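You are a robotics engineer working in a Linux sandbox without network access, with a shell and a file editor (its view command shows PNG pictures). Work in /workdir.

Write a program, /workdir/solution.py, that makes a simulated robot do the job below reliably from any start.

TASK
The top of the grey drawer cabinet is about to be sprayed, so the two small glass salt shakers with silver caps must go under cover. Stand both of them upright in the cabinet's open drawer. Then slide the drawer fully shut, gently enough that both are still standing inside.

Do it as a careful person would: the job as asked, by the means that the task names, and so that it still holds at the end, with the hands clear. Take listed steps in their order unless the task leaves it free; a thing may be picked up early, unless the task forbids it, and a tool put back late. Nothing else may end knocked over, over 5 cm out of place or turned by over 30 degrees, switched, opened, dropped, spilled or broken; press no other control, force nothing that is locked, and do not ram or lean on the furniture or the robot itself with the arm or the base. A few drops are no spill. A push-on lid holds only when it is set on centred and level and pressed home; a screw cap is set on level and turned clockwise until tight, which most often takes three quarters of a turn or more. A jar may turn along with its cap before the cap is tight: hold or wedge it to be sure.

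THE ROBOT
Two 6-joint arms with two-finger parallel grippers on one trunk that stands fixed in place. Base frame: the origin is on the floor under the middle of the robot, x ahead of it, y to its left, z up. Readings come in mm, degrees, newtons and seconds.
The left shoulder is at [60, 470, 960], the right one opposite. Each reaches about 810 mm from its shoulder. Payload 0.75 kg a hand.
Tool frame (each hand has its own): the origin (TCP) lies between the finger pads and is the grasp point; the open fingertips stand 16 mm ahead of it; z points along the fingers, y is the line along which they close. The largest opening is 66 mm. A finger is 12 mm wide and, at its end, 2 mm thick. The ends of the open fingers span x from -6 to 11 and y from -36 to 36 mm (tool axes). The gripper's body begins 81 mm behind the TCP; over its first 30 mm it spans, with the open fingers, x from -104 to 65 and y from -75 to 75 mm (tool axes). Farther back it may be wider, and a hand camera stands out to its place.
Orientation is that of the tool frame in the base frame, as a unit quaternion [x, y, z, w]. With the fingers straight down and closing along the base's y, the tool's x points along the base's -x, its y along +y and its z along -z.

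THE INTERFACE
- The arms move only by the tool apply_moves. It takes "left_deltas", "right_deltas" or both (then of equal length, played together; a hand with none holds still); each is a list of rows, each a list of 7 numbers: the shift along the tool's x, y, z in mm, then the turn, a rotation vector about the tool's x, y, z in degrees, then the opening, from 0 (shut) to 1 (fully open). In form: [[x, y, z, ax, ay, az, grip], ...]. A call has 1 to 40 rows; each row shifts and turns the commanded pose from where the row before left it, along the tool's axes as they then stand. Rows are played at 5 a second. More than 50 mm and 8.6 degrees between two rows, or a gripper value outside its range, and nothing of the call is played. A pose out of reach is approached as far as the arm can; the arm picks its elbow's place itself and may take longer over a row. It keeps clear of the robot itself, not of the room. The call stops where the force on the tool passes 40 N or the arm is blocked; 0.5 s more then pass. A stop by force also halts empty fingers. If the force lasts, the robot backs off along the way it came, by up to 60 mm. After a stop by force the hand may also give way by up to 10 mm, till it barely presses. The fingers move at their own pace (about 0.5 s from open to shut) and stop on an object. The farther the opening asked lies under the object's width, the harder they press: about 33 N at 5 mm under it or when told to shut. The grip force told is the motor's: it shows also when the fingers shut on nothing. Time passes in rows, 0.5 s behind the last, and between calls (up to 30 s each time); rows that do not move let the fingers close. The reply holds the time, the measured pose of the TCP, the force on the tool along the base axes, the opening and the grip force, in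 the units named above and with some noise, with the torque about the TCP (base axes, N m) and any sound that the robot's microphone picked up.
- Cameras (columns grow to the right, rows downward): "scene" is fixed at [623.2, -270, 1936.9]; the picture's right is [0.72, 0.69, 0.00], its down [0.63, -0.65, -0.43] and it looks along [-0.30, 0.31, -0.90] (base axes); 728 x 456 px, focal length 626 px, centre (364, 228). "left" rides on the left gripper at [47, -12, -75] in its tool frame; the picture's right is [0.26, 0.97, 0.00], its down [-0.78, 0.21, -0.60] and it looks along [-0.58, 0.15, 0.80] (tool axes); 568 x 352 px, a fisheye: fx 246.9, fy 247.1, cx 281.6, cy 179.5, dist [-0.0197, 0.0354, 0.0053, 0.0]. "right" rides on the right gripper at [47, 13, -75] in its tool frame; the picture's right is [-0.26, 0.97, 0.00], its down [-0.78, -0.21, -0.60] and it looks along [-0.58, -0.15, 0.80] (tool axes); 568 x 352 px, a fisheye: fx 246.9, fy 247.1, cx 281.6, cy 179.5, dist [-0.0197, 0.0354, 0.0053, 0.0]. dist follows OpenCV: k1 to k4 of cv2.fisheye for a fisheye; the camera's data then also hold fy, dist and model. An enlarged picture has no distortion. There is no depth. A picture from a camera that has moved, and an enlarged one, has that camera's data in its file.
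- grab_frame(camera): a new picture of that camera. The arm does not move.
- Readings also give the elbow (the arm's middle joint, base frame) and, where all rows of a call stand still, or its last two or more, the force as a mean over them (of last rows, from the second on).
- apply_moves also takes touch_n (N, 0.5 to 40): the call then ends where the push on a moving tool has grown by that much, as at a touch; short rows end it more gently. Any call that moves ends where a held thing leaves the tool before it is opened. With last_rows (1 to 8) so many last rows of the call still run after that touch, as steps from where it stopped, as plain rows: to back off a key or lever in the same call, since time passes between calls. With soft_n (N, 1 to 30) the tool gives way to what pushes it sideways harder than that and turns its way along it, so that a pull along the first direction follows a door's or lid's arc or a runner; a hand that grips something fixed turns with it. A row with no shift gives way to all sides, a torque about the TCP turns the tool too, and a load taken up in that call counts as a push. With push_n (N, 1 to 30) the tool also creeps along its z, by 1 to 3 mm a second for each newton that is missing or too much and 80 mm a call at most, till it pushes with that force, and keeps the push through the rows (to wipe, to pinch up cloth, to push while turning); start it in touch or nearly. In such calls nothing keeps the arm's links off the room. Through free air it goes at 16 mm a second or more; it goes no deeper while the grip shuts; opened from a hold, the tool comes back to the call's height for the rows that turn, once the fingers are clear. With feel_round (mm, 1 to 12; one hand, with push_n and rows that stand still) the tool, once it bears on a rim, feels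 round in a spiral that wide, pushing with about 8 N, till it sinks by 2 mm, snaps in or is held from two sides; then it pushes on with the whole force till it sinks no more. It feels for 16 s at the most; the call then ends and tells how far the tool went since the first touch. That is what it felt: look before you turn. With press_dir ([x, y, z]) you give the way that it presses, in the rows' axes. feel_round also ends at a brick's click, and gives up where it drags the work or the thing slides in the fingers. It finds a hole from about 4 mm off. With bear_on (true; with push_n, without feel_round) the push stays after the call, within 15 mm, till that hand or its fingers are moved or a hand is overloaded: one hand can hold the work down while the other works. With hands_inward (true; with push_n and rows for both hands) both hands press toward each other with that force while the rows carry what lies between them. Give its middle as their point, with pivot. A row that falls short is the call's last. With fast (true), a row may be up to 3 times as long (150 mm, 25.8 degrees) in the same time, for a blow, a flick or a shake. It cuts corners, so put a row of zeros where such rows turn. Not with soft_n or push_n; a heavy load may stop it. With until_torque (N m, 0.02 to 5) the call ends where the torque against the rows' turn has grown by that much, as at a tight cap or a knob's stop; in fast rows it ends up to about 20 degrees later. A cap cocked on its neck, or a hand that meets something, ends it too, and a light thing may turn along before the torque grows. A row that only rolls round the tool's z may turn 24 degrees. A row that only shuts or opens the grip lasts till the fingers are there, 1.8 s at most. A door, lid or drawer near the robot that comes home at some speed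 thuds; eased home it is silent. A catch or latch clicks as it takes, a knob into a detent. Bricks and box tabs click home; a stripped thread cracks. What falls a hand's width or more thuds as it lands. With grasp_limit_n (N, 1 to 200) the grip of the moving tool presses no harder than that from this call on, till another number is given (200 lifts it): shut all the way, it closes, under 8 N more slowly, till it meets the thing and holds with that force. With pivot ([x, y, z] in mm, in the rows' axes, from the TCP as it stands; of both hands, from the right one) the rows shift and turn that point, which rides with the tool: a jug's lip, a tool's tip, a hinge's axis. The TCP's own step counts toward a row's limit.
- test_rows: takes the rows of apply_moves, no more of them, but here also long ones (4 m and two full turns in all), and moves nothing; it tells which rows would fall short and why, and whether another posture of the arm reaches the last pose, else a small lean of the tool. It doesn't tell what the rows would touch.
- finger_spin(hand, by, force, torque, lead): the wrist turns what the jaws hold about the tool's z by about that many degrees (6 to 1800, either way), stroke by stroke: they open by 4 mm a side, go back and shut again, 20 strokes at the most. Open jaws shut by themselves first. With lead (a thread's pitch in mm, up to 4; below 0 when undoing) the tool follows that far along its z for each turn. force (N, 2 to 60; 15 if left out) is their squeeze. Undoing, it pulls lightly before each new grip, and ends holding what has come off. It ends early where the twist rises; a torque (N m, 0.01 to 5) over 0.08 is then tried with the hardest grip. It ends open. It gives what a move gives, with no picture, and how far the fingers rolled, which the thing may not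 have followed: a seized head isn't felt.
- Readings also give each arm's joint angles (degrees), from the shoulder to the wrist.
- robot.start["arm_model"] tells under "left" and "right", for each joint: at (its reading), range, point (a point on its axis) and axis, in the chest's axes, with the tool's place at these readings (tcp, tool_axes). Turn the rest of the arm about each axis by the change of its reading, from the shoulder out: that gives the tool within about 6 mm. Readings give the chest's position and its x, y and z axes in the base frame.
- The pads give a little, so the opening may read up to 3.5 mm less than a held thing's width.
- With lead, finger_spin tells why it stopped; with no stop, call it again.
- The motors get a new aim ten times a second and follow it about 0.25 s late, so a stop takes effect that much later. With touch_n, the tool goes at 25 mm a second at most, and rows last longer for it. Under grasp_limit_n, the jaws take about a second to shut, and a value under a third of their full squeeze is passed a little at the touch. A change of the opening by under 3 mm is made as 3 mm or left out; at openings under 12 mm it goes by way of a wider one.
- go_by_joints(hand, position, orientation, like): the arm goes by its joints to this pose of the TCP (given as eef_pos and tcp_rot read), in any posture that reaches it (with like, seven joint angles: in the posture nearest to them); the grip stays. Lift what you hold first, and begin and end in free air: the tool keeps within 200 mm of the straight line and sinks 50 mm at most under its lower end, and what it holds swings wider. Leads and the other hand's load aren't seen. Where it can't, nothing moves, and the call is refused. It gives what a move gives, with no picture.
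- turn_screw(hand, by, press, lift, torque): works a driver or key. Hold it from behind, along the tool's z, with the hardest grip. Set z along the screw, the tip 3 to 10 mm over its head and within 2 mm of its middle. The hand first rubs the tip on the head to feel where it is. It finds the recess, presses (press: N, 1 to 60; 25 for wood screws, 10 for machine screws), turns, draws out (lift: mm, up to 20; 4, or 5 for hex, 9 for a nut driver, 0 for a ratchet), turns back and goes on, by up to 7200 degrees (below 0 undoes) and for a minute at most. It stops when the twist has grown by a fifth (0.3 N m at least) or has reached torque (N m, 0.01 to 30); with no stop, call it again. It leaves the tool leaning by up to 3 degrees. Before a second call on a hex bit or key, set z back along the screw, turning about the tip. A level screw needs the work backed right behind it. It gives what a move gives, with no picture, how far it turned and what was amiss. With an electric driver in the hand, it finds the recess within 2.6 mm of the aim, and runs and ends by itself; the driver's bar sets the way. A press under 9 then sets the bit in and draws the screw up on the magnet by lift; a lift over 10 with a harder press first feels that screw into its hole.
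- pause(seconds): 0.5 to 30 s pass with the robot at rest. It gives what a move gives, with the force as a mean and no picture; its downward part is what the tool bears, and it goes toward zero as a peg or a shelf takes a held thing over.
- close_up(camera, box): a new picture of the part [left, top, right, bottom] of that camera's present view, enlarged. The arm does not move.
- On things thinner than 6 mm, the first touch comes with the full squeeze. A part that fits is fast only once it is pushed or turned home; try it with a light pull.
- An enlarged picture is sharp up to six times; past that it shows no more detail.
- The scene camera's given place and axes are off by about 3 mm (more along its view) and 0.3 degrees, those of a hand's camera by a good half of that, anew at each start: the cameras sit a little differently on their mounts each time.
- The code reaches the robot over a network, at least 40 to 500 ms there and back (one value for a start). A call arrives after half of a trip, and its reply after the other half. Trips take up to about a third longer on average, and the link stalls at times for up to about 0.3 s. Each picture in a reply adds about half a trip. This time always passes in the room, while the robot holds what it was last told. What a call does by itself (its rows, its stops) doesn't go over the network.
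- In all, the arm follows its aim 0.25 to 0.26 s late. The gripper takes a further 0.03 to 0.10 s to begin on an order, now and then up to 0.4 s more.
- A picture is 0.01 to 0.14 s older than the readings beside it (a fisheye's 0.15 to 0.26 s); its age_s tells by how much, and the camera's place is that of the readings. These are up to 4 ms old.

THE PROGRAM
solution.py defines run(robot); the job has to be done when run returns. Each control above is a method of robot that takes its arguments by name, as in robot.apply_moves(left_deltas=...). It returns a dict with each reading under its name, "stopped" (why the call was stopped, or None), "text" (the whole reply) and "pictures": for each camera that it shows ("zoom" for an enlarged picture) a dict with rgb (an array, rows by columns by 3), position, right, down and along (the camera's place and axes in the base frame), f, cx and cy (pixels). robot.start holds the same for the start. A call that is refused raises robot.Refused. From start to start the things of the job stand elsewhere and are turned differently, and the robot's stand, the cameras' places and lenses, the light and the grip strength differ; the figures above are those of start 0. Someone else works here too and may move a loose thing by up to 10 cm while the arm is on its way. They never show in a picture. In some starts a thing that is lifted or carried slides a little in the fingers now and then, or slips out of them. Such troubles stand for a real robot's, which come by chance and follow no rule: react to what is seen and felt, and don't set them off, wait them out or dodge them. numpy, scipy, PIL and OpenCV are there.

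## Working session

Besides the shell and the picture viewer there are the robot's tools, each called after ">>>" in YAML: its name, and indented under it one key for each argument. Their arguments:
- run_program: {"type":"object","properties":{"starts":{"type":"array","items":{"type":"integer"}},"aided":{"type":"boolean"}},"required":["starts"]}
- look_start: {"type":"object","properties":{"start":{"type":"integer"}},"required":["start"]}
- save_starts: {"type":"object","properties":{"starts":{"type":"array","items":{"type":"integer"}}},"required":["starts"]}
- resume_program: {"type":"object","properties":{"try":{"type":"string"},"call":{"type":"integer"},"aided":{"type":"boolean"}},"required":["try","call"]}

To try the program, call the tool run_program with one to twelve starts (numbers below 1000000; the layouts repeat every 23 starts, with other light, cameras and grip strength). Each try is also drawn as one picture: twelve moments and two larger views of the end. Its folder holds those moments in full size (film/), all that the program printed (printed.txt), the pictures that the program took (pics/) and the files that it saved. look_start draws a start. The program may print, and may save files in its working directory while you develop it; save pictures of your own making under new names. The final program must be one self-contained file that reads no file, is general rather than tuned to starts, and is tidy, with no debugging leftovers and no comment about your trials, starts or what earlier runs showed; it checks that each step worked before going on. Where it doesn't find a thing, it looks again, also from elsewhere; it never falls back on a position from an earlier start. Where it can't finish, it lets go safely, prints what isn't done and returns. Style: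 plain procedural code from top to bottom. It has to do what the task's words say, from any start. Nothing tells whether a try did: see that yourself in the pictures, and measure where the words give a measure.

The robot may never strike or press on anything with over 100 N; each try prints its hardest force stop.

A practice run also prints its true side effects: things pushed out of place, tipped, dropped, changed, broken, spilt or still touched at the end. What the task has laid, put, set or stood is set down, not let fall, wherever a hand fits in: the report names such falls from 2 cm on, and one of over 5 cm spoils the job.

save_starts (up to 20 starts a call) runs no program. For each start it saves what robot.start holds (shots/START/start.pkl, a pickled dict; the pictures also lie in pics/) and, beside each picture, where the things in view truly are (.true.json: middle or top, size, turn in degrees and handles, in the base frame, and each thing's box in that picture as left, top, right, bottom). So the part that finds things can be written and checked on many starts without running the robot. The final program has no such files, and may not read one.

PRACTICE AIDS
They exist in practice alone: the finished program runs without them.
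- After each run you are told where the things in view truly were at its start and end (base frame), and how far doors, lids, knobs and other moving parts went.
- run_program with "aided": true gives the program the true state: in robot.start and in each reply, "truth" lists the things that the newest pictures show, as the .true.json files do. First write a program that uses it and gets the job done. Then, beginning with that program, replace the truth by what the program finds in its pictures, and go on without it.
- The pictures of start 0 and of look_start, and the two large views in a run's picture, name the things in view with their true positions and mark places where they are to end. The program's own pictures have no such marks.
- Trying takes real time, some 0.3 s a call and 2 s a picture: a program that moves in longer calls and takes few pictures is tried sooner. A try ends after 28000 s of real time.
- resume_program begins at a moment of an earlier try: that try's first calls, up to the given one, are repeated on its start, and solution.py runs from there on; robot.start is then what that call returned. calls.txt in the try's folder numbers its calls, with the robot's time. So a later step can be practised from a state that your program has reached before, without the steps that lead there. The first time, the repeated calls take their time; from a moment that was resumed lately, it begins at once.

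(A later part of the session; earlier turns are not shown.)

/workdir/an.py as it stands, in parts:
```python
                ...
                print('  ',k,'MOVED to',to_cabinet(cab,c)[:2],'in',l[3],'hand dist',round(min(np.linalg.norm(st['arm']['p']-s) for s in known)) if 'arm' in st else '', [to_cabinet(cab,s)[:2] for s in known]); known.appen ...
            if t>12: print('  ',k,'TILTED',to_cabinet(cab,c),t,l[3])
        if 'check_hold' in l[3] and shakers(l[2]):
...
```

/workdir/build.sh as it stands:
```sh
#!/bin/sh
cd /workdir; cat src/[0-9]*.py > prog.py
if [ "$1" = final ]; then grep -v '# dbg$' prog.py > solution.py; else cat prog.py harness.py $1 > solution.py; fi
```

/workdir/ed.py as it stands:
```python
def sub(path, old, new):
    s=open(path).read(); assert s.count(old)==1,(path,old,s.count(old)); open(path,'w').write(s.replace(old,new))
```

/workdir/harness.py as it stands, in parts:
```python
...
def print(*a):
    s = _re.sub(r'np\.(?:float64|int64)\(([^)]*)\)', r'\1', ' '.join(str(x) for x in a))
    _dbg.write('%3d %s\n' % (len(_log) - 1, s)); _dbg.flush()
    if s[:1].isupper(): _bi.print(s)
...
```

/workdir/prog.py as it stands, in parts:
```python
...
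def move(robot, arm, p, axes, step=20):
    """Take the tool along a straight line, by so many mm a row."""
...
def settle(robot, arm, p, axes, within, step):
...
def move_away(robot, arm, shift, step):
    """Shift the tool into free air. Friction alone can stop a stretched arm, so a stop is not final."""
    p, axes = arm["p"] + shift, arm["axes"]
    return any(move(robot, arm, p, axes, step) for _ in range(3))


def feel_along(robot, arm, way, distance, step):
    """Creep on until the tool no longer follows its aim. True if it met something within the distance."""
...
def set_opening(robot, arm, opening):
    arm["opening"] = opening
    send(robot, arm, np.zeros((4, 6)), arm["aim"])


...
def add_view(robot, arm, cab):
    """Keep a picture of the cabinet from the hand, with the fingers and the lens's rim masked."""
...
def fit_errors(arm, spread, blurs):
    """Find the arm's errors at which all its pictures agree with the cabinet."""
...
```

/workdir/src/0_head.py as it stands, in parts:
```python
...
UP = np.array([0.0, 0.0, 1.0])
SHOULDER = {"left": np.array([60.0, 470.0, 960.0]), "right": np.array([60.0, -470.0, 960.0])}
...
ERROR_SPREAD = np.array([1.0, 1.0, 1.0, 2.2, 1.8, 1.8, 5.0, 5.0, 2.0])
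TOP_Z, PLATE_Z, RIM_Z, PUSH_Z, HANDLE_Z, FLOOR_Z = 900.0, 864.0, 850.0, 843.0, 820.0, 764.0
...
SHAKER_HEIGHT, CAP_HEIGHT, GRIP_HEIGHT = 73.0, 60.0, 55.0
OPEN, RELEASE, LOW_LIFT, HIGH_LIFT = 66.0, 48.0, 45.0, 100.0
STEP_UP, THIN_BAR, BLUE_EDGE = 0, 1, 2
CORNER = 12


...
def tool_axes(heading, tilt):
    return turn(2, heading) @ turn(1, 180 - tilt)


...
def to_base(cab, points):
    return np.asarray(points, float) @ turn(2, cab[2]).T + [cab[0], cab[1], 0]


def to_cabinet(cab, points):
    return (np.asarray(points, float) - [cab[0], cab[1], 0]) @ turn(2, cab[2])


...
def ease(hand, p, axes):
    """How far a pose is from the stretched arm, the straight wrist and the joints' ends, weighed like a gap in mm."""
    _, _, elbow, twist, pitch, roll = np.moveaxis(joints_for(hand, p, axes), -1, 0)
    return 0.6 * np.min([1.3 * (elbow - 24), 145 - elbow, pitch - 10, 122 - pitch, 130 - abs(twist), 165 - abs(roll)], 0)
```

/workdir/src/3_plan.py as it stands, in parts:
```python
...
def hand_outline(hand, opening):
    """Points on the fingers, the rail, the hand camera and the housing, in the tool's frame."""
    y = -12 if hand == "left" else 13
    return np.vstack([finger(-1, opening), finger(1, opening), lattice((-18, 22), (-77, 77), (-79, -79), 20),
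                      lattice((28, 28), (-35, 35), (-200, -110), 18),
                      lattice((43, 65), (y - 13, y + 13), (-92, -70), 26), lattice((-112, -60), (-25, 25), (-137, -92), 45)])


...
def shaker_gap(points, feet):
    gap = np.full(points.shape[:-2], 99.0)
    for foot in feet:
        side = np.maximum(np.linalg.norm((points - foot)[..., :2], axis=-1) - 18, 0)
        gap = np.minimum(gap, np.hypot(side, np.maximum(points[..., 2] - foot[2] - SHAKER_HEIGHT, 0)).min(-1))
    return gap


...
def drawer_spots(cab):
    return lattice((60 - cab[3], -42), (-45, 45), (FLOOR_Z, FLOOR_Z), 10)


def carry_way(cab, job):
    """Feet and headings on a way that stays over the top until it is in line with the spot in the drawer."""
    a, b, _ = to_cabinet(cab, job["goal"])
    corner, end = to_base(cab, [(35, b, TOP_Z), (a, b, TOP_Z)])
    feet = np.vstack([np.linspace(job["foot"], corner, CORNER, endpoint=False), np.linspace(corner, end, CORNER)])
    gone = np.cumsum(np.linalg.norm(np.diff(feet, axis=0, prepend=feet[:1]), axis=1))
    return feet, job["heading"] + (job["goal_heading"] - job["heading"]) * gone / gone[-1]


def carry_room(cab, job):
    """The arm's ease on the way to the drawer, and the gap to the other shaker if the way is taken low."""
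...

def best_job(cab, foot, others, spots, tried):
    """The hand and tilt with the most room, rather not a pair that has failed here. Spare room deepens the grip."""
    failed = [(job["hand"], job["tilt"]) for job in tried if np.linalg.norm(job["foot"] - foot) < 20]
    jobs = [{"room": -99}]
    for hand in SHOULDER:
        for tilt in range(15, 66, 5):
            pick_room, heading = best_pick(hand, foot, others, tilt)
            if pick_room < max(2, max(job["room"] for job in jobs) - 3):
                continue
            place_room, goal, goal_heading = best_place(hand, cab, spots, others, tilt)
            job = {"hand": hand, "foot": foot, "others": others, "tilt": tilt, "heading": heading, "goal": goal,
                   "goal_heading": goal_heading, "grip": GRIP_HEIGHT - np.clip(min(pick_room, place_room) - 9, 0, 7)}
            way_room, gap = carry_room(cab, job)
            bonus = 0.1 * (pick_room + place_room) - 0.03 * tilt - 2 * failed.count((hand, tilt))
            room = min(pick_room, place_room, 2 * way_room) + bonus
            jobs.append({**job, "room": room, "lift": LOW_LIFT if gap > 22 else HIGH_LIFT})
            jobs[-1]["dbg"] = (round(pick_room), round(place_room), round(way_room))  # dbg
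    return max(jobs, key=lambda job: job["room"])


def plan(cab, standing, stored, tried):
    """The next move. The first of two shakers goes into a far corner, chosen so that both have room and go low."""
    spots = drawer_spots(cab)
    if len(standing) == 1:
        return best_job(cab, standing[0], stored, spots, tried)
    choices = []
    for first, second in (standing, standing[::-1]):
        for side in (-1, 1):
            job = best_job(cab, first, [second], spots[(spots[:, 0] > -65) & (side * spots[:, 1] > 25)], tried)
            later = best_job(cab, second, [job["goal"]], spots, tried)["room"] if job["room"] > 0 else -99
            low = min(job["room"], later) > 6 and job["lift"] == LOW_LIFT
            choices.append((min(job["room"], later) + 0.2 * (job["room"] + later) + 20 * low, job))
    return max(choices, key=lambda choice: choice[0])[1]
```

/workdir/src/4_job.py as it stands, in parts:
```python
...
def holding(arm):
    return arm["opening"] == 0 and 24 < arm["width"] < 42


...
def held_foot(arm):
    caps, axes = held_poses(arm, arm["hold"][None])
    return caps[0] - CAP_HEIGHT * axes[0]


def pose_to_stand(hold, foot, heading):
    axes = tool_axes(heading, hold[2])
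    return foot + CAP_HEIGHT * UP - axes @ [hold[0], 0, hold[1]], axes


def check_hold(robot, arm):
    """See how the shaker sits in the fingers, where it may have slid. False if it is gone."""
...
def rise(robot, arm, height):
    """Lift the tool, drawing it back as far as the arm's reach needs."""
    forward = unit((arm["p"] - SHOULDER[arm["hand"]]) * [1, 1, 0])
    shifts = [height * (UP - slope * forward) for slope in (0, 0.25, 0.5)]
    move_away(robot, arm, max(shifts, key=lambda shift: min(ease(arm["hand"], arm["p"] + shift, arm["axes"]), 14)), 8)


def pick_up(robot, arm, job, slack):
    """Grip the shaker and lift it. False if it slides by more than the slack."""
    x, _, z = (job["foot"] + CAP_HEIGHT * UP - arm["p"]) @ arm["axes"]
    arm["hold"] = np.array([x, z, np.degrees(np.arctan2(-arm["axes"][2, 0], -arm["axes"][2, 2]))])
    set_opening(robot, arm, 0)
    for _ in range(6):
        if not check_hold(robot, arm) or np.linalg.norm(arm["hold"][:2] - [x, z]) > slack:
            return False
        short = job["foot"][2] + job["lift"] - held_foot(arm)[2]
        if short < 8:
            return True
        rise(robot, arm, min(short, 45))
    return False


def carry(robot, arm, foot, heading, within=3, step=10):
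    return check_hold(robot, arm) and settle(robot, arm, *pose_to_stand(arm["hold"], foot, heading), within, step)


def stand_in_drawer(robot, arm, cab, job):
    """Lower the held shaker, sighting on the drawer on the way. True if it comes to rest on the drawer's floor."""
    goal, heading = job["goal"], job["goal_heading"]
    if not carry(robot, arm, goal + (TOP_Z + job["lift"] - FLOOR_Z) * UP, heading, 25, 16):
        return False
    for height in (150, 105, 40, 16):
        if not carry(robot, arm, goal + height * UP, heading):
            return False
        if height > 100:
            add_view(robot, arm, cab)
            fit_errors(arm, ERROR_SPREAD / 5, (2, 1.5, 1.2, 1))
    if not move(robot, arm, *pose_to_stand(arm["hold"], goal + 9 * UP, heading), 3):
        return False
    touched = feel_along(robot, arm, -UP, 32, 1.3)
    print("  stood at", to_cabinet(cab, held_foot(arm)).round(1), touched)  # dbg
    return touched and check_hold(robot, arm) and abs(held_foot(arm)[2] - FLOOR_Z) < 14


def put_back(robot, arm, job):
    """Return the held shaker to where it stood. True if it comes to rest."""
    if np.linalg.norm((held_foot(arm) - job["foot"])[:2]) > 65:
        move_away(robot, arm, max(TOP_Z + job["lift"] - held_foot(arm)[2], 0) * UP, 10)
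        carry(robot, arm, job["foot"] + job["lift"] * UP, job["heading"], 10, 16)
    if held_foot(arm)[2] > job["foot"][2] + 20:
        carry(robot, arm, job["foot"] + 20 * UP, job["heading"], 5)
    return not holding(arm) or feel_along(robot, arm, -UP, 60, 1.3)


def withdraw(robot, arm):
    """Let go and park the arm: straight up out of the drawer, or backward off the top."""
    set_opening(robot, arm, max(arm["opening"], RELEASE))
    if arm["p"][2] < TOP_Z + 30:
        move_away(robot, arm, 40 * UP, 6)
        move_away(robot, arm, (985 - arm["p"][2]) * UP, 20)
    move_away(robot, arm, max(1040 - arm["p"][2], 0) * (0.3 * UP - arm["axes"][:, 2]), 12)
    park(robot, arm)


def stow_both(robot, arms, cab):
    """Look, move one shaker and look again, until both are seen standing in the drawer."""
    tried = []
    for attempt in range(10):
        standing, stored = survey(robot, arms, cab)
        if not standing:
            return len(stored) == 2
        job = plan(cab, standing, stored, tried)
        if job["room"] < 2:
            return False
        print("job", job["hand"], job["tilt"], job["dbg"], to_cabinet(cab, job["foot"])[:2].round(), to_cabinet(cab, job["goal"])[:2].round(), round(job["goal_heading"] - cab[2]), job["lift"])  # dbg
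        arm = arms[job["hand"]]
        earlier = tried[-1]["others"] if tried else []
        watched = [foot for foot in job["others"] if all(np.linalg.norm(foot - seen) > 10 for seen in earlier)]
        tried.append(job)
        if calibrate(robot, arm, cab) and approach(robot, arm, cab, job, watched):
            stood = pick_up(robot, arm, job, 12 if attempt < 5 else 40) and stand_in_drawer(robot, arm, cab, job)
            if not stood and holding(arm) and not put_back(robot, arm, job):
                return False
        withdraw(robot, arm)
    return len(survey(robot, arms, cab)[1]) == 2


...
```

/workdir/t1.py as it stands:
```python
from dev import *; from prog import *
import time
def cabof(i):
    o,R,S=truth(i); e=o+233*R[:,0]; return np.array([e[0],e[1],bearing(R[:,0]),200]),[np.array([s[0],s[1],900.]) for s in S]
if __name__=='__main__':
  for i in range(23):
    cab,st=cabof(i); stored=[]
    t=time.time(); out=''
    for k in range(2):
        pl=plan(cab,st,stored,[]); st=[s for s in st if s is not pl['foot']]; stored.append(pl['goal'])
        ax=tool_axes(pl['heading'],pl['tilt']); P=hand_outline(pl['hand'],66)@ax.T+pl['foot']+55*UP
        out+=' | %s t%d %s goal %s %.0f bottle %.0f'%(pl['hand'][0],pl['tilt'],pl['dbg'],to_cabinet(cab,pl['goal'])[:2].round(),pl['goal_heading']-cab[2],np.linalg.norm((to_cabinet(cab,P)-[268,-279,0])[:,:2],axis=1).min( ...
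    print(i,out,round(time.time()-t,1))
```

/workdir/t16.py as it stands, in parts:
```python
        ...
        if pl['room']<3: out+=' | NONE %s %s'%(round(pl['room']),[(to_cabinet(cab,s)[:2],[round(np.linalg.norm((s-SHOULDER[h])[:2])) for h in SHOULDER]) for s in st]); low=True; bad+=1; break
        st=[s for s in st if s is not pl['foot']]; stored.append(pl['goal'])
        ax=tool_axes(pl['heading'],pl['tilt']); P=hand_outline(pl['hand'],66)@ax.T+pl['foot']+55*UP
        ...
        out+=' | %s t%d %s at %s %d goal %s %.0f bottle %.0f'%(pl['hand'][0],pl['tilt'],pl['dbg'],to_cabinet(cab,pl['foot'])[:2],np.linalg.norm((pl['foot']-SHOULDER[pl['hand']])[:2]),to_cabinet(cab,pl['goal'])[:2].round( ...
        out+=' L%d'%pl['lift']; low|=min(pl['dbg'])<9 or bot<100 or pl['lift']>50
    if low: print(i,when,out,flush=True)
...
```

```bash
cd /workdir && python - <<'E'
from ed import sub
s=open('src/3_plan.py').read()
i=s.index('def carry_way('); j=s.index('def best_job(')
s=s[:i]+'''def best_way(cab, job):
    """The way to the drawer: low, past the other shaker, and over the top as far as a corner in line with the goal."""
    a, b, _ = to_cabinet(cab, job["goal"])
    outline, ways = hand_outline(job["hand"], 32), []
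    for aside in range(-160, 161, 40):
        corner, end = to_base(cab, [(35, b + aside, TOP_Z), (a, b, TOP_Z)])
        feet = np.linspace([job["foot"], corner], [corner, end], 10, axis=1).reshape(-1, 3) + LOW_LIFT * UP
        gone = np.cumsum(np.linalg.norm(np.diff(feet, axis=0, prepend=feet[:1]), axis=1))
        headings = np.interp(gone, [0, gone[-1]], [job["heading"], job["goal_heading"]])
        places, axes = feet + job["grip"] * UP, tool_axes(headings, job["tilt"])
        reach = ease(job["hand"], places[2:], axes[2:]).min()
        low = min(shaker_gap(outline @ axes.transpose(0, 2, 1) + places[:, None], job["others"]).min(),
                  shaker_gap(feet, job["others"]) - 19) > 22
        way = {"reach": reach, "corner": corner, "corner_heading": headings[10], "lift": LOW_LIFT if low else HIGH_LIFT}
        ways.append((min(reach, 10) + 6 * low - 0.015 * abs(aside), way))
    return max(ways, key=lambda way: way[0])[1]


'''+s[j:]
open('src/3_plan.py','w').write(s)
sub('src/3_plan.py','''            way_room, gap = carry_room(cab, job)
            bonus = 0.1 * (pick_room + place_room) - 0.03 * tilt - 2 * failed.count((hand, tilt))
            room = min(pick_room, place_room, 2 * way_room) + bonus
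            jobs.append({**job, "room": room, "lift": LOW_LIFT if gap > 22 else HIGH_LIFT})
            jobs[-1]["dbg"] = (round(pick_room), round(place_room), round(way_room))  # dbg
''','''            job.update(best_way(cab, job))
            bonus = 0.1 * (pick_room + place_room) - 0.03 * tilt - 2 * failed.count((hand, tilt))
            jobs.append({**job, "room": min(pick_room, place_room, 2 * job["reach"]) + bonus})
            jobs[-1]["dbg"] = (round(pick_room), round(place_room), round(job["reach"]), round(to_cabinet(cab, job["corner"])[1]))  # dbg
''')
sub('src/0_head.py','CORNER = 12\n','')
sub('t16.py',"min(pl['dbg'])","min(pl['dbg'][:3])")
E
./build.sh; (python t1.py > /tmp/a & python t16.py 2 > /tmp/b; wait; cat /tmp/a /tmp/b)
```

```text
0  | l t35 (19, 22, 20, 35) goal [-62.  35.] 40 bottle 256 L45 | r t30 (22, 9, 8, -145) goal [-111.  -25.] 90 bottle 186 L45 10.1
1  | l t45 (15, 22, 14, 35) goal [-52.  35.] 30 bottle 320 L45 | l t35 (19, 13, 19, -45) goal [-91. -45.] -90 bottle 230 L45 7.0
2  | l t30 (21, 21, 24, 35) goal [-52.  35.] 40 bottle 260 L45 | l t35 (14, 13, 18, -45) goal [-91. -45.] -90 bottle 212 L45 4.8
3  | l t45 (14, 22, 14, -45) goal [-52.  35.] 30 bottle 274 L45 | l t15 (22, 21, 10, -45) goal [-101.  -45.] -90 bottle 301 L45 4.2
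4  | r t45 (15, 22, 16, 5) goal [-52. -35.] -30 bottle 119 L45 | r t20 (22, 21, 15, 5) goal [-101.   45.] 90 bottle 213 L45 4.6
5  | r t25 (21, 18, 25, 75) goal [-62.  35.] 40 bottle 159 L45 | r t15 (22, 17, 19, -25) goal [-91. -25.] -30 bottle 233 L45 3.5
6  | l t35 (15, 23, 20, 35) goal [-62.  35.] 50 bottle 211 L45 | l t30 (13, 15, 16, -45) goal [-91. -45.] -90 bottle 183 L45 6.1
7  | r t25 (22, 18, 27, 35) goal [-62.  35.] 40 bottle 281 L45 | r t15 (22, 17, 19, -25) goal [-91. -25.] -30 bottle 165 L45 3.7
8  | l t30 (21, 21, 24, 35) goal [-52.  35.] 40 bottle 314 L45 | l t20 (22, 18, 24, -45) goal [-101.  -45.] -90 bottle 249 L45 4.4
9  | l t40 (18, 23, 19, 75) goal [-52.  35.] 40 bottle 221 L45 | l t15 (22, 21, 19, -15) goal [-91. -15.] 70 bottle 273 L45 4.1
10  | l t40 (18, 23, 22, 35) goal [-52.  35.] 40 bottle 263 L45 | l t35 (19, 13, 21, -45) goal [-91. -45.] -90 bottle 194 L45 5.7
11  | l t40 (19, 15, 17, -35) goal [-42. -35.] -10 bottle 270 L45 | l t40 (17, 17, 18, 35) goal [-62.  35.] 30 bottle 276 L45 5.5
12  | r t25 (20, 18, 25, 75) goal [-62.  35.] 40 bottle 147 L45 | r t15 (22, 17, 19, -25) goal [-91. -25.] -30 bottle 270 L45 3.5
13  | l t35 (21, 23, 22, 35) goal [-62.  35.] 50 bottle 231 L45 | l t30 (21, 15, 24, -45) goal [-91. -45.] -90 bottle 188 L45 6.1
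14  | l t40 (17, 22, 20, 35) goal [-52.  35.] 40 bottle 301 L45 | r t30 (22, 9, 8, -145) goal [-111.  -25.] 90 bottle 145 L45 6.2
15  | r t25 (21, 18, 25, 35) goal [-62.  35.] 40 bottle 288 L45 | r t15 (22, 17, 19, -25) goal [-91. -25.] -30 bottle 150 L45 3.3
16  | l t20 (20, 14, 16, -35) goal [-52. -35.] -30 bottle 261 L45 | l t40 (15, 14, 18, 35) goal [-52.  35.] 10 bottle 222 L45 5.4
17  | r t25 (22, 18, 28, 35) goal [-62.  35.] 40 bottle 251 L45 | r t15 (22, 17, 19, -25) goal [-91. -25.] -30 bottle 186 L45 4.0
18  | r t25 (20, 18, 24, 35) goal [-62.  35.] 40 bottle 279 L45 | r t15 (22, 17, 19, -25) goal [-91. -25.] -30 bottle 158 L45 3.4
19  | l t30 (20, 21, 23, 35) goal [-52.  35.] 40 bottle 256 L45 | l t15 (20, 21, 20, -15) goal [-101.  -15.] 80 bottle 212 L45 3.5
20  | r t25 (19, 18, 23, 75) goal [-62.  35.] 40 bottle 318 L45 | r t15 (22, 17, 19, -25) goal [-91. -25.] -30 bottle 274 L45 3.8
21  | l t35 (21, 23, 23, 35) goal [-62.  35.] 50 bottle 308 L45 | l t15 (22, 20, 22, -45) goal [-101.  -45.] -90 bottle 251 L45 3.5
22  | r t25 (19, 18, 30, 35) goal [-62.  35.] 40 bottle 229 L45 | r t15 (22, 17, 19, -25) goal [-91. -25.] -30 bottle 169 L45 3.6
0 1  | l t35 (19, 22, 20, 35) at [ 72. -56.] 645 goal [-62.  35.] 40 bottle 256 L45 | l t55 (10, 6, 10, -25) at [ 117. -131.] 728 goal [-52. -25.] 0 bottle 199 L45
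2 0  | l t60 (8, 13, 4, 45) at [246. -58.] 736 goal [-42.  45.] 50 bottle 186 L100 | l t20 (20, 22, 22, -5) at [ 85. -20.] 576 goal [-81.  -5.] 30 bottle 240 L45
4 0  | r t55 (10, 17, 6, 85) at [ 262. -115.] 721 goal [-42. -35.] -30 bottle 64 L45 | r t20 (22, 21, 15, 5) at [ 60. -89.] 550 goal [-101.   45.] 90 bottle 213 L45
6 1  | l t35 (15, 23, 20, 35) at [  87. -100.] 622 goal [-62.  35.] 50 bottle 211 L45 | l t50 (11, 7, 10, -25) at [ 103. -215.] 707 goal [-52. -25.] 0 bottle 153 L45
9 0  | l t55 (8, 16, 7, 155) at [242. -54.] 731 goal [-42.  35.] 30 bottle 188 L45 | l t15 (22, 23, 26, -5) at [28. -9.] 521 goal [-91.  -5.] 40 bottle 273 L45
14 0  | l t55 (10, 17, 12, 35) at [233.  35.] 727 goal [-42.  35.] 30 bottle 279 L45 | r t30 (22, 9, 8, -145) at [  81. -225.] 602 goal [-111.  -25.] 90 bottle 145 L45
14 1  | l t40 (17, 22, 20, 35) at [167.  43.] 665 goal [-52.  35.] 40 bottle 301 L45 | r t30 (22, 9, 8, -145) at [  63. -186.] 611 goal [-111.  -25.] 90 bottle 176 L45
0 46
```

```bash
cd /workdir && python - <<'E'
from ed import sub
sub('src/3_plan.py','''        low = min(shaker_gap(outline @ axes.transpose(0, 2, 1) + places[:, None], job["others"]).min(),
                  shaker_gap(feet, job["others"]) - 19) > 22
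        way = {"reach": reach, "corner": corner, "corner_heading": headings[10], "lift": LOW_LIFT if low else HIGH_LIFT}
        ways.append((min(reach, 10) + 6 * low - 0.015 * abs(aside), way))
''','''        points = outline @ axes.transpose(0, 2, 1) + places[:, None]
        gap = min(shaker_gap(points, job["others"]).min(), shaker_gap(feet, job["others"]) - 19, 50)
        way = {"corner": corner, "corner_heading": headings[10], "reach": reach, "gap": gap}
        ways.append((min(reach, 10) + 0.15 * gap - 0.015 * abs(aside), {**way, "lift": LOW_LIFT if gap > 25 else HIGH_LIFT}))
''')
sub('src/3_plan.py','''            low = min(job["room"], later) > 6 and job["lift"] == LOW_LIFT
            choices.append((min(job["room"], later) + 0.2 * (job["room"] + later) + 20 * low, job))
''','''            least = min(job["room"], later)
            choices.append((least + 0.2 * (job["room"] + later) + (0.3 * job["gap"] if least > 6 else 0), job))
''')
sub('src/3_plan.py','''so that both have room and go low."""''','''so that both have room and a free way."""''')
sub('src/3_plan.py','round(job["reach"]), ','round(job["reach"]), round(job["gap"]), ')
s=open('src/4_job.py').read()
i=s.index('def pick_up('); j=s.index('def withdraw(')
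s=s[:i]+'''def carry(robot, arm, foot, heading, within=3, step=10):
    return check_hold(robot, arm) and settle(robot, arm, *pose_to_stand(arm["hold"], foot, heading), within, step)


def bring_to_edge(robot, arm, job, slack):
    """Grip the shaker, lift it and carry it to the corner of its way. False if it slides by more than the slack."""
    def firm():
        return check_hold(robot, arm) and np.linalg.norm(arm["hold"][:2] - [x, z]) < slack

    x, _, z = (job["foot"] + CAP_HEIGHT * UP - arm["p"]) @ arm["axes"]
    arm["hold"] = np.array([x, z, np.degrees(np.arctan2(-arm["axes"][2, 0], -arm["axes"][2, 2]))])
    set_opening(robot, arm, 0)
    for _ in range(6):
        if not firm():
            return False
        short = job["foot"][2] + job["lift"] - held_foot(arm)[2]
        if short < 8:
            pose = pose_to_stand(arm["hold"], job["corner"] + job["lift"] * UP, job["corner_heading"])
            return settle(robot, arm, *pose, 20, 14) and firm()
        rise(robot, arm, min(short, 45))
    return False


def set_down(robot, arm, foot, heading):
    """Lower the held shaker from just over a place until it bears. True if it does so at that place."""
    if not (carry(robot, arm, foot + 16 * UP, heading) and move(robot, arm, *pose_to_stand(arm["hold"], foot + 9 * UP, heading), 3)):
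        return False
    touched = feel_along(robot, arm, -UP, 32, 1.3)
    print("  stood at", (held_foot(arm) - foot).round(1), touched)  # dbg
    return touched and check_hold(robot, arm) and np.abs(held_foot(arm) - foot).max() < 16


def stand_in_drawer(robot, arm, cab, job):
    """Lower the held shaker, sighting on the drawer on the way. True if it comes to rest on the drawer's floor."""
    goal, heading = job["goal"], job["goal_heading"]
    if not settle(robot, arm, *pose_to_stand(arm["hold"], goal + (TOP_Z + job["lift"] - FLOOR_Z) * UP, heading), 25, 16):
        return False
    for height in (150, 105, 40):
        if not carry(robot, arm, goal + height * UP, heading):
            return False
        if height > 100:
            add_view(robot, arm, cab)
            fit_errors(arm, ERROR_SPREAD / 5, (2, 1.5, 1.2, 1))
    return set_down(robot, arm, goal, heading)


def put_back(robot, arm, job):
    """Return the held shaker, by the way it came, to where it stood. True if it comes to rest there."""
    if np.linalg.norm((held_foot(arm) - job["foot"])[:2]) > 45:
        move_away(robot, arm, max(TOP_Z + job["lift"] - held_foot(arm)[2], 0) * UP, 10)
        carry(robot, arm, job["corner"] + job["lift"] * UP, job["corner_heading"], 20, 14)
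        carry(robot, arm, job["foot"] + job["lift"] * UP, job["heading"], 10, 14)
    return any(set_down(robot, arm, job["foot"], job["heading"]) for _ in range(3))


'''+s[j:]
open('src/4_job.py','w').write(s)
sub('src/4_job.py','''            stood = pick_up(robot, arm, job, 12 if attempt < 5 else 40) and stand_in_drawer(robot, arm, cab, job)
            if not stood and holding(arm) and not put_back(robot, arm, job):
                return False
''','''            stood = bring_to_edge(robot, arm, job, 12 if attempt < 5 else 40) and stand_in_drawer(robot, arm, cab, job)
            if not stood and holding(arm) and not put_back(robot, arm, job) and holding(arm):
                return False
''')
E
./build.sh; (python t1.py > /tmp/a & python t16.py 2 > /tmp/b; wait; cat /tmp/a /tmp/b)
```

```text
0  | l t35 (19, 22, 20, 50, 35) goal [-62.  35.] 40 bottle 256 L45 | r t30 (22, 9, 8, 50, -145) goal [-111.  -25.] 90 bottle 186 L45 11.9
1  | l t45 (15, 22, 14, 50, 35) goal [-52.  35.] 30 bottle 320 L45 | l t35 (19, 13, 19, 50, -45) goal [-91. -45.] -90 bottle 230 L45 8.0
2  | l t30 (21, 21, 24, 48, 35) goal [-52.  35.] 40 bottle 260 L45 | l t35 (14, 13, 18, 50, -45) goal [-91. -45.] -90 bottle 212 L45 5.6
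3  | l t15 (22, 14, 13, 50, -35) goal [-62. -35.] -40 bottle 301 L45 | l t40 (17, 12, 19, 50, 35) goal [-52.  35.] 10 bottle 261 L45 4.9
4  | r t20 (22, 17, 18, 50, -5) goal [-62.  35.] 40 bottle 213 L45 | r t40 (13, 13, 18, 50, -35) goal [-52. -35.] -10 bottle 129 L45 5.3
5  | r t25 (19, 18, 23, 50, 35) goal [-62.  35.] 40 bottle 228 L45 | r t15 (22, 17, 19, 50, -25) goal [-91. -25.] -30 bottle 166 L45 3.5
6  | l t35 (15, 23, 20, 31, 35) goal [-62.  35.] 50 bottle 211 L45 | l t30 (13, 15, 16, 50, -45) goal [-91. -45.] -90 bottle 183 L45 5.9
7  | r t25 (22, 18, 27, 50, 35) goal [-62.  35.] 40 bottle 281 L45 | r t15 (22, 17, 19, 50, -25) goal [-91. -25.] -30 bottle 165 L45 3.6
8  | l t30 (20, 21, 24, 48, -5) goal [-52.  35.] 40 bottle 271 L45 | l t20 (22, 18, 23, 50, -45) goal [-101.  -45.] -90 bottle 298 L45 4.1
9  | l t40 (18, 23, 18, 32, 115) goal [-52.  35.] 40 bottle 221 L45 | l t15 (22, 21, 19, 50, -15) goal [-91. -15.] 70 bottle 273 L45 3.7
10  | l t40 (18, 23, 22, 50, 35) goal [-52.  35.] 40 bottle 263 L45 | l t35 (19, 13, 21, 50, -45) goal [-91. -45.] -90 bottle 194 L45 5.3
11  | l t40 (19, 15, 17, 48, -75) goal [-42. -35.] -10 bottle 270 L45 | l t40 (17, 17, 18, 50, 35) goal [-62.  35.] 30 bottle 276 L45 5.2
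12  | r t25 (19, 18, 24, 50, 35) goal [-62.  35.] 40 bottle 264 L45 | r t15 (22, 17, 19, 50, -25) goal [-91. -25.] -30 bottle 153 L45 3.4
13  | l t35 (21, 23, 22, 50, 35) goal [-62.  35.] 50 bottle 231 L45 | l t30 (21, 15, 24, 50, -45) goal [-91. -45.] -90 bottle 188 L45 6.2
14  | l t40 (17, 22, 20, 50, 35) goal [-52.  35.] 40 bottle 301 L45 | r t30 (22, 9, 8, 50, -145) goal [-111.  -25.] 90 bottle 145 L45 6.3
15  | r t25 (21, 18, 25, 50, 35) goal [-62.  35.] 40 bottle 288 L45 | r t15 (22, 17, 19, 50, -25) goal [-91. -25.] -30 bottle 150 L45 3.5
16  | l t20 (20, 14, 16, 50, -35) goal [-52. -35.] -30 bottle 261 L45 | l t40 (15, 14, 18, 50, 35) goal [-52.  35.] 10 bottle 222 L45 5.6
17  | r t25 (22, 18, 28, 50, 35) goal [-62.  35.] 40 bottle 251 L45 | r t15 (22, 17, 19, 50, -25) goal [-91. -25.] -30 bottle 186 L45 4.0
18  | r t25 (20, 18, 24, 50, 35) goal [-62.  35.] 40 bottle 279 L45 | r t15 (22, 17, 19, 50, -25) goal [-91. -25.] -30 bottle 158 L45 3.3
19  | l t30 (20, 21, 23, 50, 35) goal [-52.  35.] 40 bottle 256 L45 | l t15 (20, 21, 20, 50, -15) goal [-101.  -15.] 80 bottle 212 L45 3.7
20  | r t25 (19, 18, 20, 50, 115) goal [-62.  35.] 40 bottle 318 L45 | r t15 (22, 17, 19, 50, -25) goal [-91. -25.] -30 bottle 274 L45 4.0
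21  | l t35 (21, 23, 22, 50, 75) goal [-62.  35.] 50 bottle 308 L45 | l t15 (22, 20, 22, 50, -45) goal [-101.  -45.] -90 bottle 251 L45 3.8
22  | r t25 (20, 18, 24, 50, 35) goal [-62.  35.] 40 bottle 163 L45 | r t15 (18, 17, 19, 50, -25) goal [-91. -25.] -30 bottle 237 L45 4.2
0 0  | l t30 (21, 21, 21, 50, 35) at [45. 29.] 571 goal [-62.  35.] 40 bottle 324 L45 | r t30 (22, 9, 8, 50, -145) at [  53. -172.] 612 goal [-111.  -25.] 90 bottle 186 L45
0 1  | l t35 (19, 22, 20, 50, 35) at [ 72. -56.] 645 goal [-62.  35.] 40 bottle 256 L45 | l t55 (10, 6, 10, 50, -25) at [ 117. -131.] 728 goal [-52. -25.] 0 bottle 199 L45
2 0  | l t60 (8, 13, 5, 7, -115) at [246. -58.] 736 goal [-42.  45.] 50 bottle 186 L100 | l t20 (20, 22, 22, 50, -5) at [ 85. -20.] 576 goal [-81.  -5.] 30 bottle 240 L45
3 1  | l t15 (22, 14, 13, 50, -35) at [55. 45.] 542 goal [-62. -35.] -40 bottle 301 L45 | NONE 3 [(array([241., -52.]), [752, 867])]
4 0  | r t20 (22, 17, 18, 50, -5) at [ 60. -89.] 550 goal [-62.  35.] 40 bottle 213 L45 | r t50 (7, 9, 16, 50, -45) at [ 262. -115.] 721 goal [-62. -45.] -30 bottle 78 L45
4 1  | r t20 (22, 17, 18, 50, -5) at [ 60. -89.] 550 goal [-62.  35.] 40 bottle 213 L45 | r t55 (10, 6, 11, 50, -35) at [242. -52.] 728 goal [-62. -35.] -20 bottle 138 L45
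6 1  | l t35 (15, 23, 20, 31, 35) at [  87. -100.] 622 goal [-62.  35.] 50 bottle 211 L45 | l t50 (11, 7, 10, 50, -25) at [  93. -225.] 708 goal [-52. -25.] 0 bottle 155 L45
14 0  | l t55 (10, 17, 12, 50, 35) at [233.  35.] 727 goal [-42.  35.] 30 bottle 279 L45 | r t30 (22, 9, 8, 50, -145) at [  81. -225.] 602 goal [-111.  -25.] 90 bottle 145 L45
14 1  | l t40 (17, 22, 20, 50, 35) at [167.  43.] 665 goal [-52.  35.] 40 bottle 301 L45 | r t30 (22, 9, 8, 50, -145) at [  63. -186.] 611 goal [-111.  -25.] 90 bottle 176 L45
1 46
```

```bash
cd /workdir && python - <<'E'
from ed import sub
sub('src/3_plan.py','''            bonus = 0.1 * (pick_room + place_room) - 0.03 * tilt - 2 * failed.count((hand, tilt))
            jobs.append({**job, "room": min(pick_room, place_room, 2 * job["reach"]) + bonus})
''','''            job["regrip"] = place_room < 8 and job["gap"] > 25 and np.linalg.norm(job["corner"] - foot) > 70
            bonus = 0.1 * (pick_room + max(place_room, 0)) - 0.03 * tilt - 2 * failed.count((hand, tilt))
            jobs.append({**job, "room": min(pick_room, 8 if job["regrip"] else place_room, 2 * job["reach"]) + bonus})
''')
sub('src/3_plan.py','''    """The hand and tilt with the most room, rather not a pair that has failed here. Spare room deepens the grip."""''',
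'''    """The hand and tilt with the most room, rather not a pair that has failed here. Spare room deepens the grip.

    A far shaker needs a flat hand. If that doesn't fit into the drawer, it is stood at the corner and gripped anew.
    """''')
sub('src/3_plan.py','round(to_cabinet(cab, job["corner"])[1]))','round(to_cabinet(cab, job["corner"])[1]), "R" * bool(job["regrip"]))')
sub('src/4_job.py','''            stood = bring_to_edge(robot, arm, job, 12 if attempt < 5 else 40) and stand_in_drawer(robot, arm, cab, job)
''','''            stood = bring_to_corner(robot, arm, job, 12 if attempt < 5 else 40)
            if stood and job["regrip"]:
                stood = set_down(robot, arm, job["corner"], job["corner_heading"])
            elif stood:
                stood = stand_in_drawer(robot, arm, cab, job)
''')
sub('src/4_job.py','def bring_to_edge(','def bring_to_corner(')
sub('t16.py',"        st=[s for s in st if s is not pl['foot']]; stored.append(pl['goal'])","        if pl['regrip']:\n            out+=' | relay t%d %s'%(pl['tilt'],pl['dbg']); low=True; st=[pl['corner'] if s is pl['foot'] else s for s in st]; pl=plan(cab,st,stored,[])\n        st=[s for s in st if s is not pl['foot']]; stored.append(pl['goal'])")
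E
./build.sh; (python t16.py 3 > /tmp/a & python t16.py 2 > /tmp/b; wait; cat /tmp/a /tmp/b)
```

```text
0 0  | l t30 (22, 21, 21, 50, 35, '') at [79. 32.] 597 goal [-62.  35.] 40 bottle 307 L45 | r t30 (22, 9, 8, 50, -145, '') at [  53. -172.] 612 goal [-111.  -25.] 90 bottle 186 L45
2 1  | l t30 (21, 21, 24, 48, 35, '') at [ 85. -20.] 576 goal [-52.  35.] 40 bottle 260 L45 | relay t60 (7, 4, 8, 50, -185, 'R') | l t30 (15, 15, 17, 50, -45, '') at [  35. -185.] 638 goal [-91. -45.] -90 bottle 195 L45
3 1  | l t15 (22, 14, 13, 50, -35, '') at [55. 45.] 542 goal [-62. -35.] -40 bottle 301 L45 | relay t60 (7, 4, 8, 50, -135, 'R') | l t30 (15, 15, 19, 50, 35, '') at [  35. -135.] 638 goal [-71.  35.] 20 bottle 219 L45
4 1  | r t20 (22, 17, 18, 50, -5, '') at [ 60. -89.] 550 goal [-62.  35.] 40 bottle 213 L45 | NONE 2 [(array([268., -41.]), [915, 756])]
6 1  | l t35 (15, 23, 20, 31, 35, '') at [  87. -100.] 622 goal [-62.  35.] 50 bottle 211 L45 | relay t50 (9, 7, 11, 50, -25, 'R') | l t15 (22, 20, 22, 50, -45, '') at [ 35. -25.] 536 goal [-101.  -45.] -90 bottle 257 L45
14 0  | l t40 (17, 22, 20, 50, 35, '') at [167.  43.] 665 goal [-52.  35.] 40 bottle 301 L45 | relay t40 (18, 5, 12, 50, -85, 'R') | l t35 (21, 15, 19, 50, -35, '') at [ 35. -85.] 638 goal [-52. -35.] -10 bottle 263 L45
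14 1  | l t40 (17, 22, 20, 50, 35, '') at [167.  43.] 665 goal [-52.  35.] 40 bottle 301 L45 | r t30 (21, 9, 8, 50, -145, '') at [  69. -266.] 569 goal [-111.  -25.] 90 bottle 144 L45
1 46
0 0  | l t30 (21, 21, 21, 50, 35, '') at [45. 29.] 571 goal [-62.  35.] 40 bottle 324 L45 | r t30 (22, 9, 8, 50, -145, '') at [  53. -172.] 612 goal [-111.  -25.] 90 bottle 186 L45
0 1  | l t35 (19, 22, 20, 50, 35, '') at [ 72. -56.] 645 goal [-62.  35.] 40 bottle 256 L45 | relay t45 (15, 3, 12, 50, -85, 'R') | l t30 (15, 15, 12, 50, -45, '') at [ 35. -85.] 638 goal [-91. -45.] -90 bottle 251 L45
2 0  | l t30 (21, 21, 24, 50, 35, '') at [ 85. -20.] 576 goal [-52.  35.] 40 bottle 260 L45 | relay t60 (8, 4, 5, 50, -185, 'R') | l t30 (15, 15, 17, 50, -45, '') at [  35. -185.] 638 goal [-91. -45.] -90 bottle 195 L45
3 1  | l t15 (22, 14, 13, 50, -35, '') at [55. 45.] 542 goal [-62. -35.] -40 bottle 301 L45 | NONE 3 [(array([241., -52.]), [752, 867])]
4 0  | r t30 (20, 21, 21, 50, -35, '') at [ 60. -89.] 550 goal [-62. -35.] -40 bottle 220 L45 | relay t55 (10, 6, 9, 50, 105, 'R') | r t35 (16, 13, 14, 50, 45, '') at [ 35. 105.] 652 goal [-91.  45.] 90 bottle 360 L45
4 1  | r t20 (22, 17, 18, 50, -5, '') at [ 60. -89.] 550 goal [-62.  35.] 40 bottle 213 L45 | relay t55 (10, 6, 11, 50, -35, 'R') | r t20 (22, 18, 22, 50, -25, '') at [ 35. -35.] 559 goal [-101.  -25.] 90 bottle 263 L45
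6 1  | l t35 (15, 23, 20, 31, 35, '') at [  87. -100.] 622 goal [-62.  35.] 50 bottle 211 L45 | relay t50 (11, 7, 10, 50, -25, 'R') | l t15 (22, 20, 22, 50, -45, '') at [ 35. -25.] 536 goal [-101.  -45.] -90 bottle 257 L45
14 0  | l t55 (10, 17, 12, 50, 35, '') at [233.  35.] 727 goal [-42.  35.] 30 bottle 279 L45 | r t30 (22, 9, 8, 50, -145, '') at [  81. -225.] 602 goal [-111.  -25.] 90 bottle 145 L45
14 1  | l t40 (17, 22, 20, 50, 35, '') at [167.  43.] 665 goal [-52.  35.] 40 bottle 301 L45 | r t30 (22, 9, 8, 50, -145, '') at [  63. -186.] 611 goal [-111.  -25.] 90 bottle 176 L45
1 46
```

```bash
cd /workdir && sed -i 's/if job\["room"\] < 2:/if job["room"] < 0:/' src/4_job.py && cat > force2.py <<'E'


# ---- forced flat hand ----
_best_pick, _plan = best_pick, plan
_T = {}
def best_pick(hand, foot, others, tilt):
    r = _best_pick(hand, foot, others, tilt)
    return (-99, r[1]) if _T.get('on') and tilt < _T['t'] else r
def plan(cab, standing, stored, tried):
    _T['on'] = False
    if len(standing) == 2:
        near = min(standing, key=lambda f: min(np.linalg.norm(f - s) for s in SHOULDER.values()))
        spots = drawer_spots(cab)
        return max([best_job(cab, near, [f for f in standing if f is not near], spots[(spots[:, 0] > -65) & (side * spots[:, 1] > 25)], tried) for side in (-1, 1)], key=lambda j: j['room'])
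    if not any(j['regrip'] for j in tried):
        _T['on'] = True
        for _T['t'] in (65, 60, 55, 50):
            job = _plan(cab, standing, stored, tried)
            if job['room'] > 0: break
        print('FORCED tilt', job['tilt'], job['room'], job['regrip'])
        return job
    return _plan(cab, standing, stored, tried)
E
sed -i "s/if t>12: print/if t>12 and c[2]>0: print/" an.py; ./build.sh force2.py
```

```text
(no output)
```

>>> run_program:
  starts: [1,13,3,4]
  aided: true

```text
start 1: the program ran to its end; ended at 292 s after 177 calls; force stops 0; side effects: none; picture: runs/017_start1/film.png
truly, at the start (base frame, mm): salt shaker middle [494.0, -7.0, 936.0], turned -38.0 degrees; tart tins drawer inside top [433.0, 150.0, 764.0], turned -90.0 degrees; salt shaker middle [691.0, 223.0, 936.0], turned 151.0 degrees; tart tins drawer middle [378.0, 150.0, 796.0], slid to 200.0 (shut 0.0, open 228.0); tart tin middle [620.0, 347.0, 910.0], turned -91.0 degrees; nozzles drawer middle [578.0, 369.0, 796.0], slid to 0.0 (shut 0.0, open 228.0)
truly, at the end (base frame, mm): salt shaker middle [618.0, 182.0, 800.0], turned 49.0 degrees; salt shaker middle [570.0, 104.0, 800.0], turned 98.0 degrees; tart tins drawer middle [578.0, 150.0, 796.0], slid to -0.0 (shut 0.0, open 228.0)
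truly, parts that move: tart tins drawer slides from 0 (shut) to 228 (open) mm: 200 at the start, -0 to 200 on the way, -0 at the end; nozzles drawer slides from 0 (shut) to 228 (open) mm: 0 at the start, 0 to 0 on the way, 0 at the end; pourers drawer slides from 0 (shut) to 228 (open) mm: 0 at the start, 0 to 0 on the way, 0 at the end; napkin rings drawer slides from 0 (shut) to 228 (open) mm: 0 at the start, 0 to 0 on the way, 0 at the end; dariole molds drawer slides from 0 (shut) to 228 (open) mm: 0 at the start, 0 to 0 on the way, 0 at the end; descaler spray trigger turns from 0 (shut) to 24 (open) degrees: -0 at the start, -0 to -0 on the way, -0 at the end; egg cups drawer slides from 0 (shut) to 228 (open) mm: 0 at the start, 0 to 0 on the way, 0 at the end; card stands drawer slides from 0 (shut) to 228 (open) mm: 0 at the start, 0 to 0 on the way, 0 at the end
FORCED tilt 60 7.571284540883425 True
Done: both shakers stand in the drawer and it is shut.

start 13: the program ran to its end; ended at 271 s after 171 calls; force stops 0; side effects: none; picture: runs/017_start13/film.png
truly, at the start (base frame, mm): salt shaker middle [506.0, 39.0, 936.0], turned 31.0 degrees; tart tins drawer inside top [432.0, 250.0, 764.0], turned -90.0 degrees; salt shaker middle [644.0, 229.0, 936.0], turned 0.0 degrees; tart tins drawer middle [378.0, 250.0, 796.0], slid to 200.0 (shut 0.0, open 228.0); tart tin middle [619.0, 447.0, 910.0], turned -91.0 degrees; nozzles drawer middle [578.0, 469.0, 796.0], slid to 0.0 (shut 0.0, open 228.0)
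truly, at the end (base frame, mm): salt shaker middle [619.0, 279.0, 800.0], turned 114.0 degrees; tart tins drawer inside top [633.0, 250.0, 764.0], turned -90.0 degrees; salt shaker middle [577.0, 202.0, 800.0], turned -67.0 degrees; tart tins drawer middle [578.0, 250.0, 796.0], slid to -0.0 (shut 0.0, open 228.0); tart tin middle [619.0, 447.0, 910.0], turned -91.0 degrees
truly, parts that move: tart tins drawer slides from 0 (shut) to 228 (open) mm: 200 at the start, -0 to 200 on the way, -0 at the end; nozzles drawer slides from 0 (shut) to 228 (open) mm: 0 at the start, 0 to 0 on the way, 0 at the end; pourers drawer slides from 0 (shut) to 228 (open) mm: 0 at the start, 0 to 0 on the way, 0 at the end; napkin rings drawer slides from 0 (shut) to 228 (open) mm: 0 at the start, 0 to 0 on the way, 0 at the end; dariole molds drawer slides from 0 (shut) to 228 (open) mm: 0 at the start, 0 to 0 on the way, 0 at the end; egg cups drawer slides from 0 (shut) to 228 (open) mm: 0 at the start, 0 to 0 on the way, 0 at the end; card stands drawer slides from 0 (shut) to 228 (open) mm: 0 at the start, 0 to 0 on the way, 0 at the end; measuring cups drawer slides from 0 (shut) to 228 (open) mm: 0 at the start, 0 to 0 on the way, 0 at the end
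FORCED tilt 60 7.324052739795784 True
Done: both shakers stand in the drawer and it is shut.

start 3: the program ran to its end; ended at 408 s after 195 calls; force stops 0; side effects: none; picture: runs/017_start3/film.png
truly, at the start (base frame, mm): salt shaker middle [528.0, 195.0, 936.0], turned -93.0 degrees; tart tins drawer inside top [433.0, 150.0, 764.0], turned -90.0 degrees; salt shaker middle [647.0, 153.0, 936.0], turned -1.0 degrees; tart tins drawer middle [378.0, 150.0, 796.0], slid to 200.0 (shut 0.0, open 228.0); tart tin middle [620.0, 347.0, 910.0], turned -91.0 degrees; nozzles drawer middle [578.0, 369.0, 796.0], slid to 0.0 (shut 0.0, open 228.0); sponge middle [640.0, -30.0, 916.0]; dariole molds drawer middle [578.0, -69.0, 796.0], slid to 0.0 (shut 0.0, open 228.0)
truly, at the end (base frame, mm): salt shaker middle [609.0, 181.0, 800.0], turned -18.0 degrees; tart tins drawer inside top [633.0, 150.0, 764.0], turned -90.0 degrees; salt shaker middle [581.0, 106.0, 800.0], turned -66.0 degrees; tart tins drawer middle [578.0, 150.0, 796.0], slid to -0.0 (shut 0.0, open 228.0)
truly, parts that move: tart tins drawer slides from 0 (shut) to 228 (open) mm: 200 at the start, -0 to 200 on the way, -0 at the end; nozzles drawer slides from 0 (shut) to 228 (open) mm: 0 at the start, 0 to 0 on the way, 0 at the end; dariole molds drawer slides from 0 (shut) to 228 (open) mm: 0 at the start, 0 to 0 on the way, 0 at the end; pourers drawer slides from 0 (shut) to 228 (open) mm: 0 at the start, 0 to 0 on the way, 0 at the end; napkin rings drawer slides from 0 (shut) to 228 (open) mm: 0 at the start, 0 to 0 on the way, 0 at the end; egg cups drawer slides from 0 (shut) to 228 (open) mm: 0 at the start, 0 to 0 on the way, 0 at the end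; measuring cups drawer slides from 0 (shut) to 228 (open) mm: 0 at the start, 0 to 0 on the way, 0 at the end; descaler spray trigger turns from 0 (shut) to 24 (open) degrees: -0 at the start, -0 to -0 on the way, -0 at the end
FORCED tilt 65 6.955231628538052 True
Done: both shakers stand in the drawer and it is shut.

start 4: the program ran to its end; ended at 356 s after 186 calls; force stops 0; side effects: none; picture: runs/017_start4/film.png
truly, at the start (base frame, mm): salt shaker middle [533.0, -189.0, 936.0], turned 95.0 degrees; tart tins drawer inside top [432.0, -100.0, 764.0], turned -90.0 degrees; salt shaker middle [674.0, -184.0, 936.0], turned -37.0 degrees; tart tins drawer middle [378.0, -100.0, 796.0], slid to 200.0 (shut 0.0, open 228.0); tart tin middle [619.0, 97.0, 910.0], turned -91.0 degrees; nozzles drawer middle [578.0, 119.0, 796.0], slid to 0.0 (shut 0.0, open 228.0); sponge middle [640.0, -280.0, 916.0]; dariole molds drawer middle [578.0, -319.0, 796.0], slid to 0.0 (shut 0.0, open 228.0)
truly, at the end (base frame, mm): salt shaker middle [608.0, -132.0, 800.0], turned 24.0 degrees; tart tins drawer middle [578.0, -100.0, 796.0], slid to -0.0 (shut 0.0, open 228.0)
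truly, parts that move: tart tins drawer slides from 0 (shut) to 228 (open) mm: 200 at the start, -0 to 200 on the way, -0 at the end; nozzles drawer slides from 0 (shut) to 228 (open) mm: 0 at the start, 0 to 0 on the way, 0 at the end; dariole molds drawer slides from 0 (shut) to 228 (open) mm: 0 at the start, 0 to 0 on the way, 0 at the end; egg cups drawer slides from 0 (shut) to 228 (open) mm: 0 at the start, 0 to 0 on the way, 0 at the end; napkin rings drawer slides from 0 (shut) to 228 (open) mm: 0 at the start, 0 to 0 on the way, 0 at the end; measuring cups drawer slides from 0 (shut) to 228 (open) mm: 0 at the start, 0 to 0 on the way, 0 at the end; pourers drawer slides from 0 (shut) to 228 (open) mm: 0 at the start, 0 to 0 on the way, 0 at the end; card stands drawer slides from 0 (shut) to 228 (open) mm: 0 at the start, 0 to 0 on the way, 0 at the end
FORCED tilt 65 6.963406939311906 True
Done: both shakers stand in the drawer and it is shut.
```

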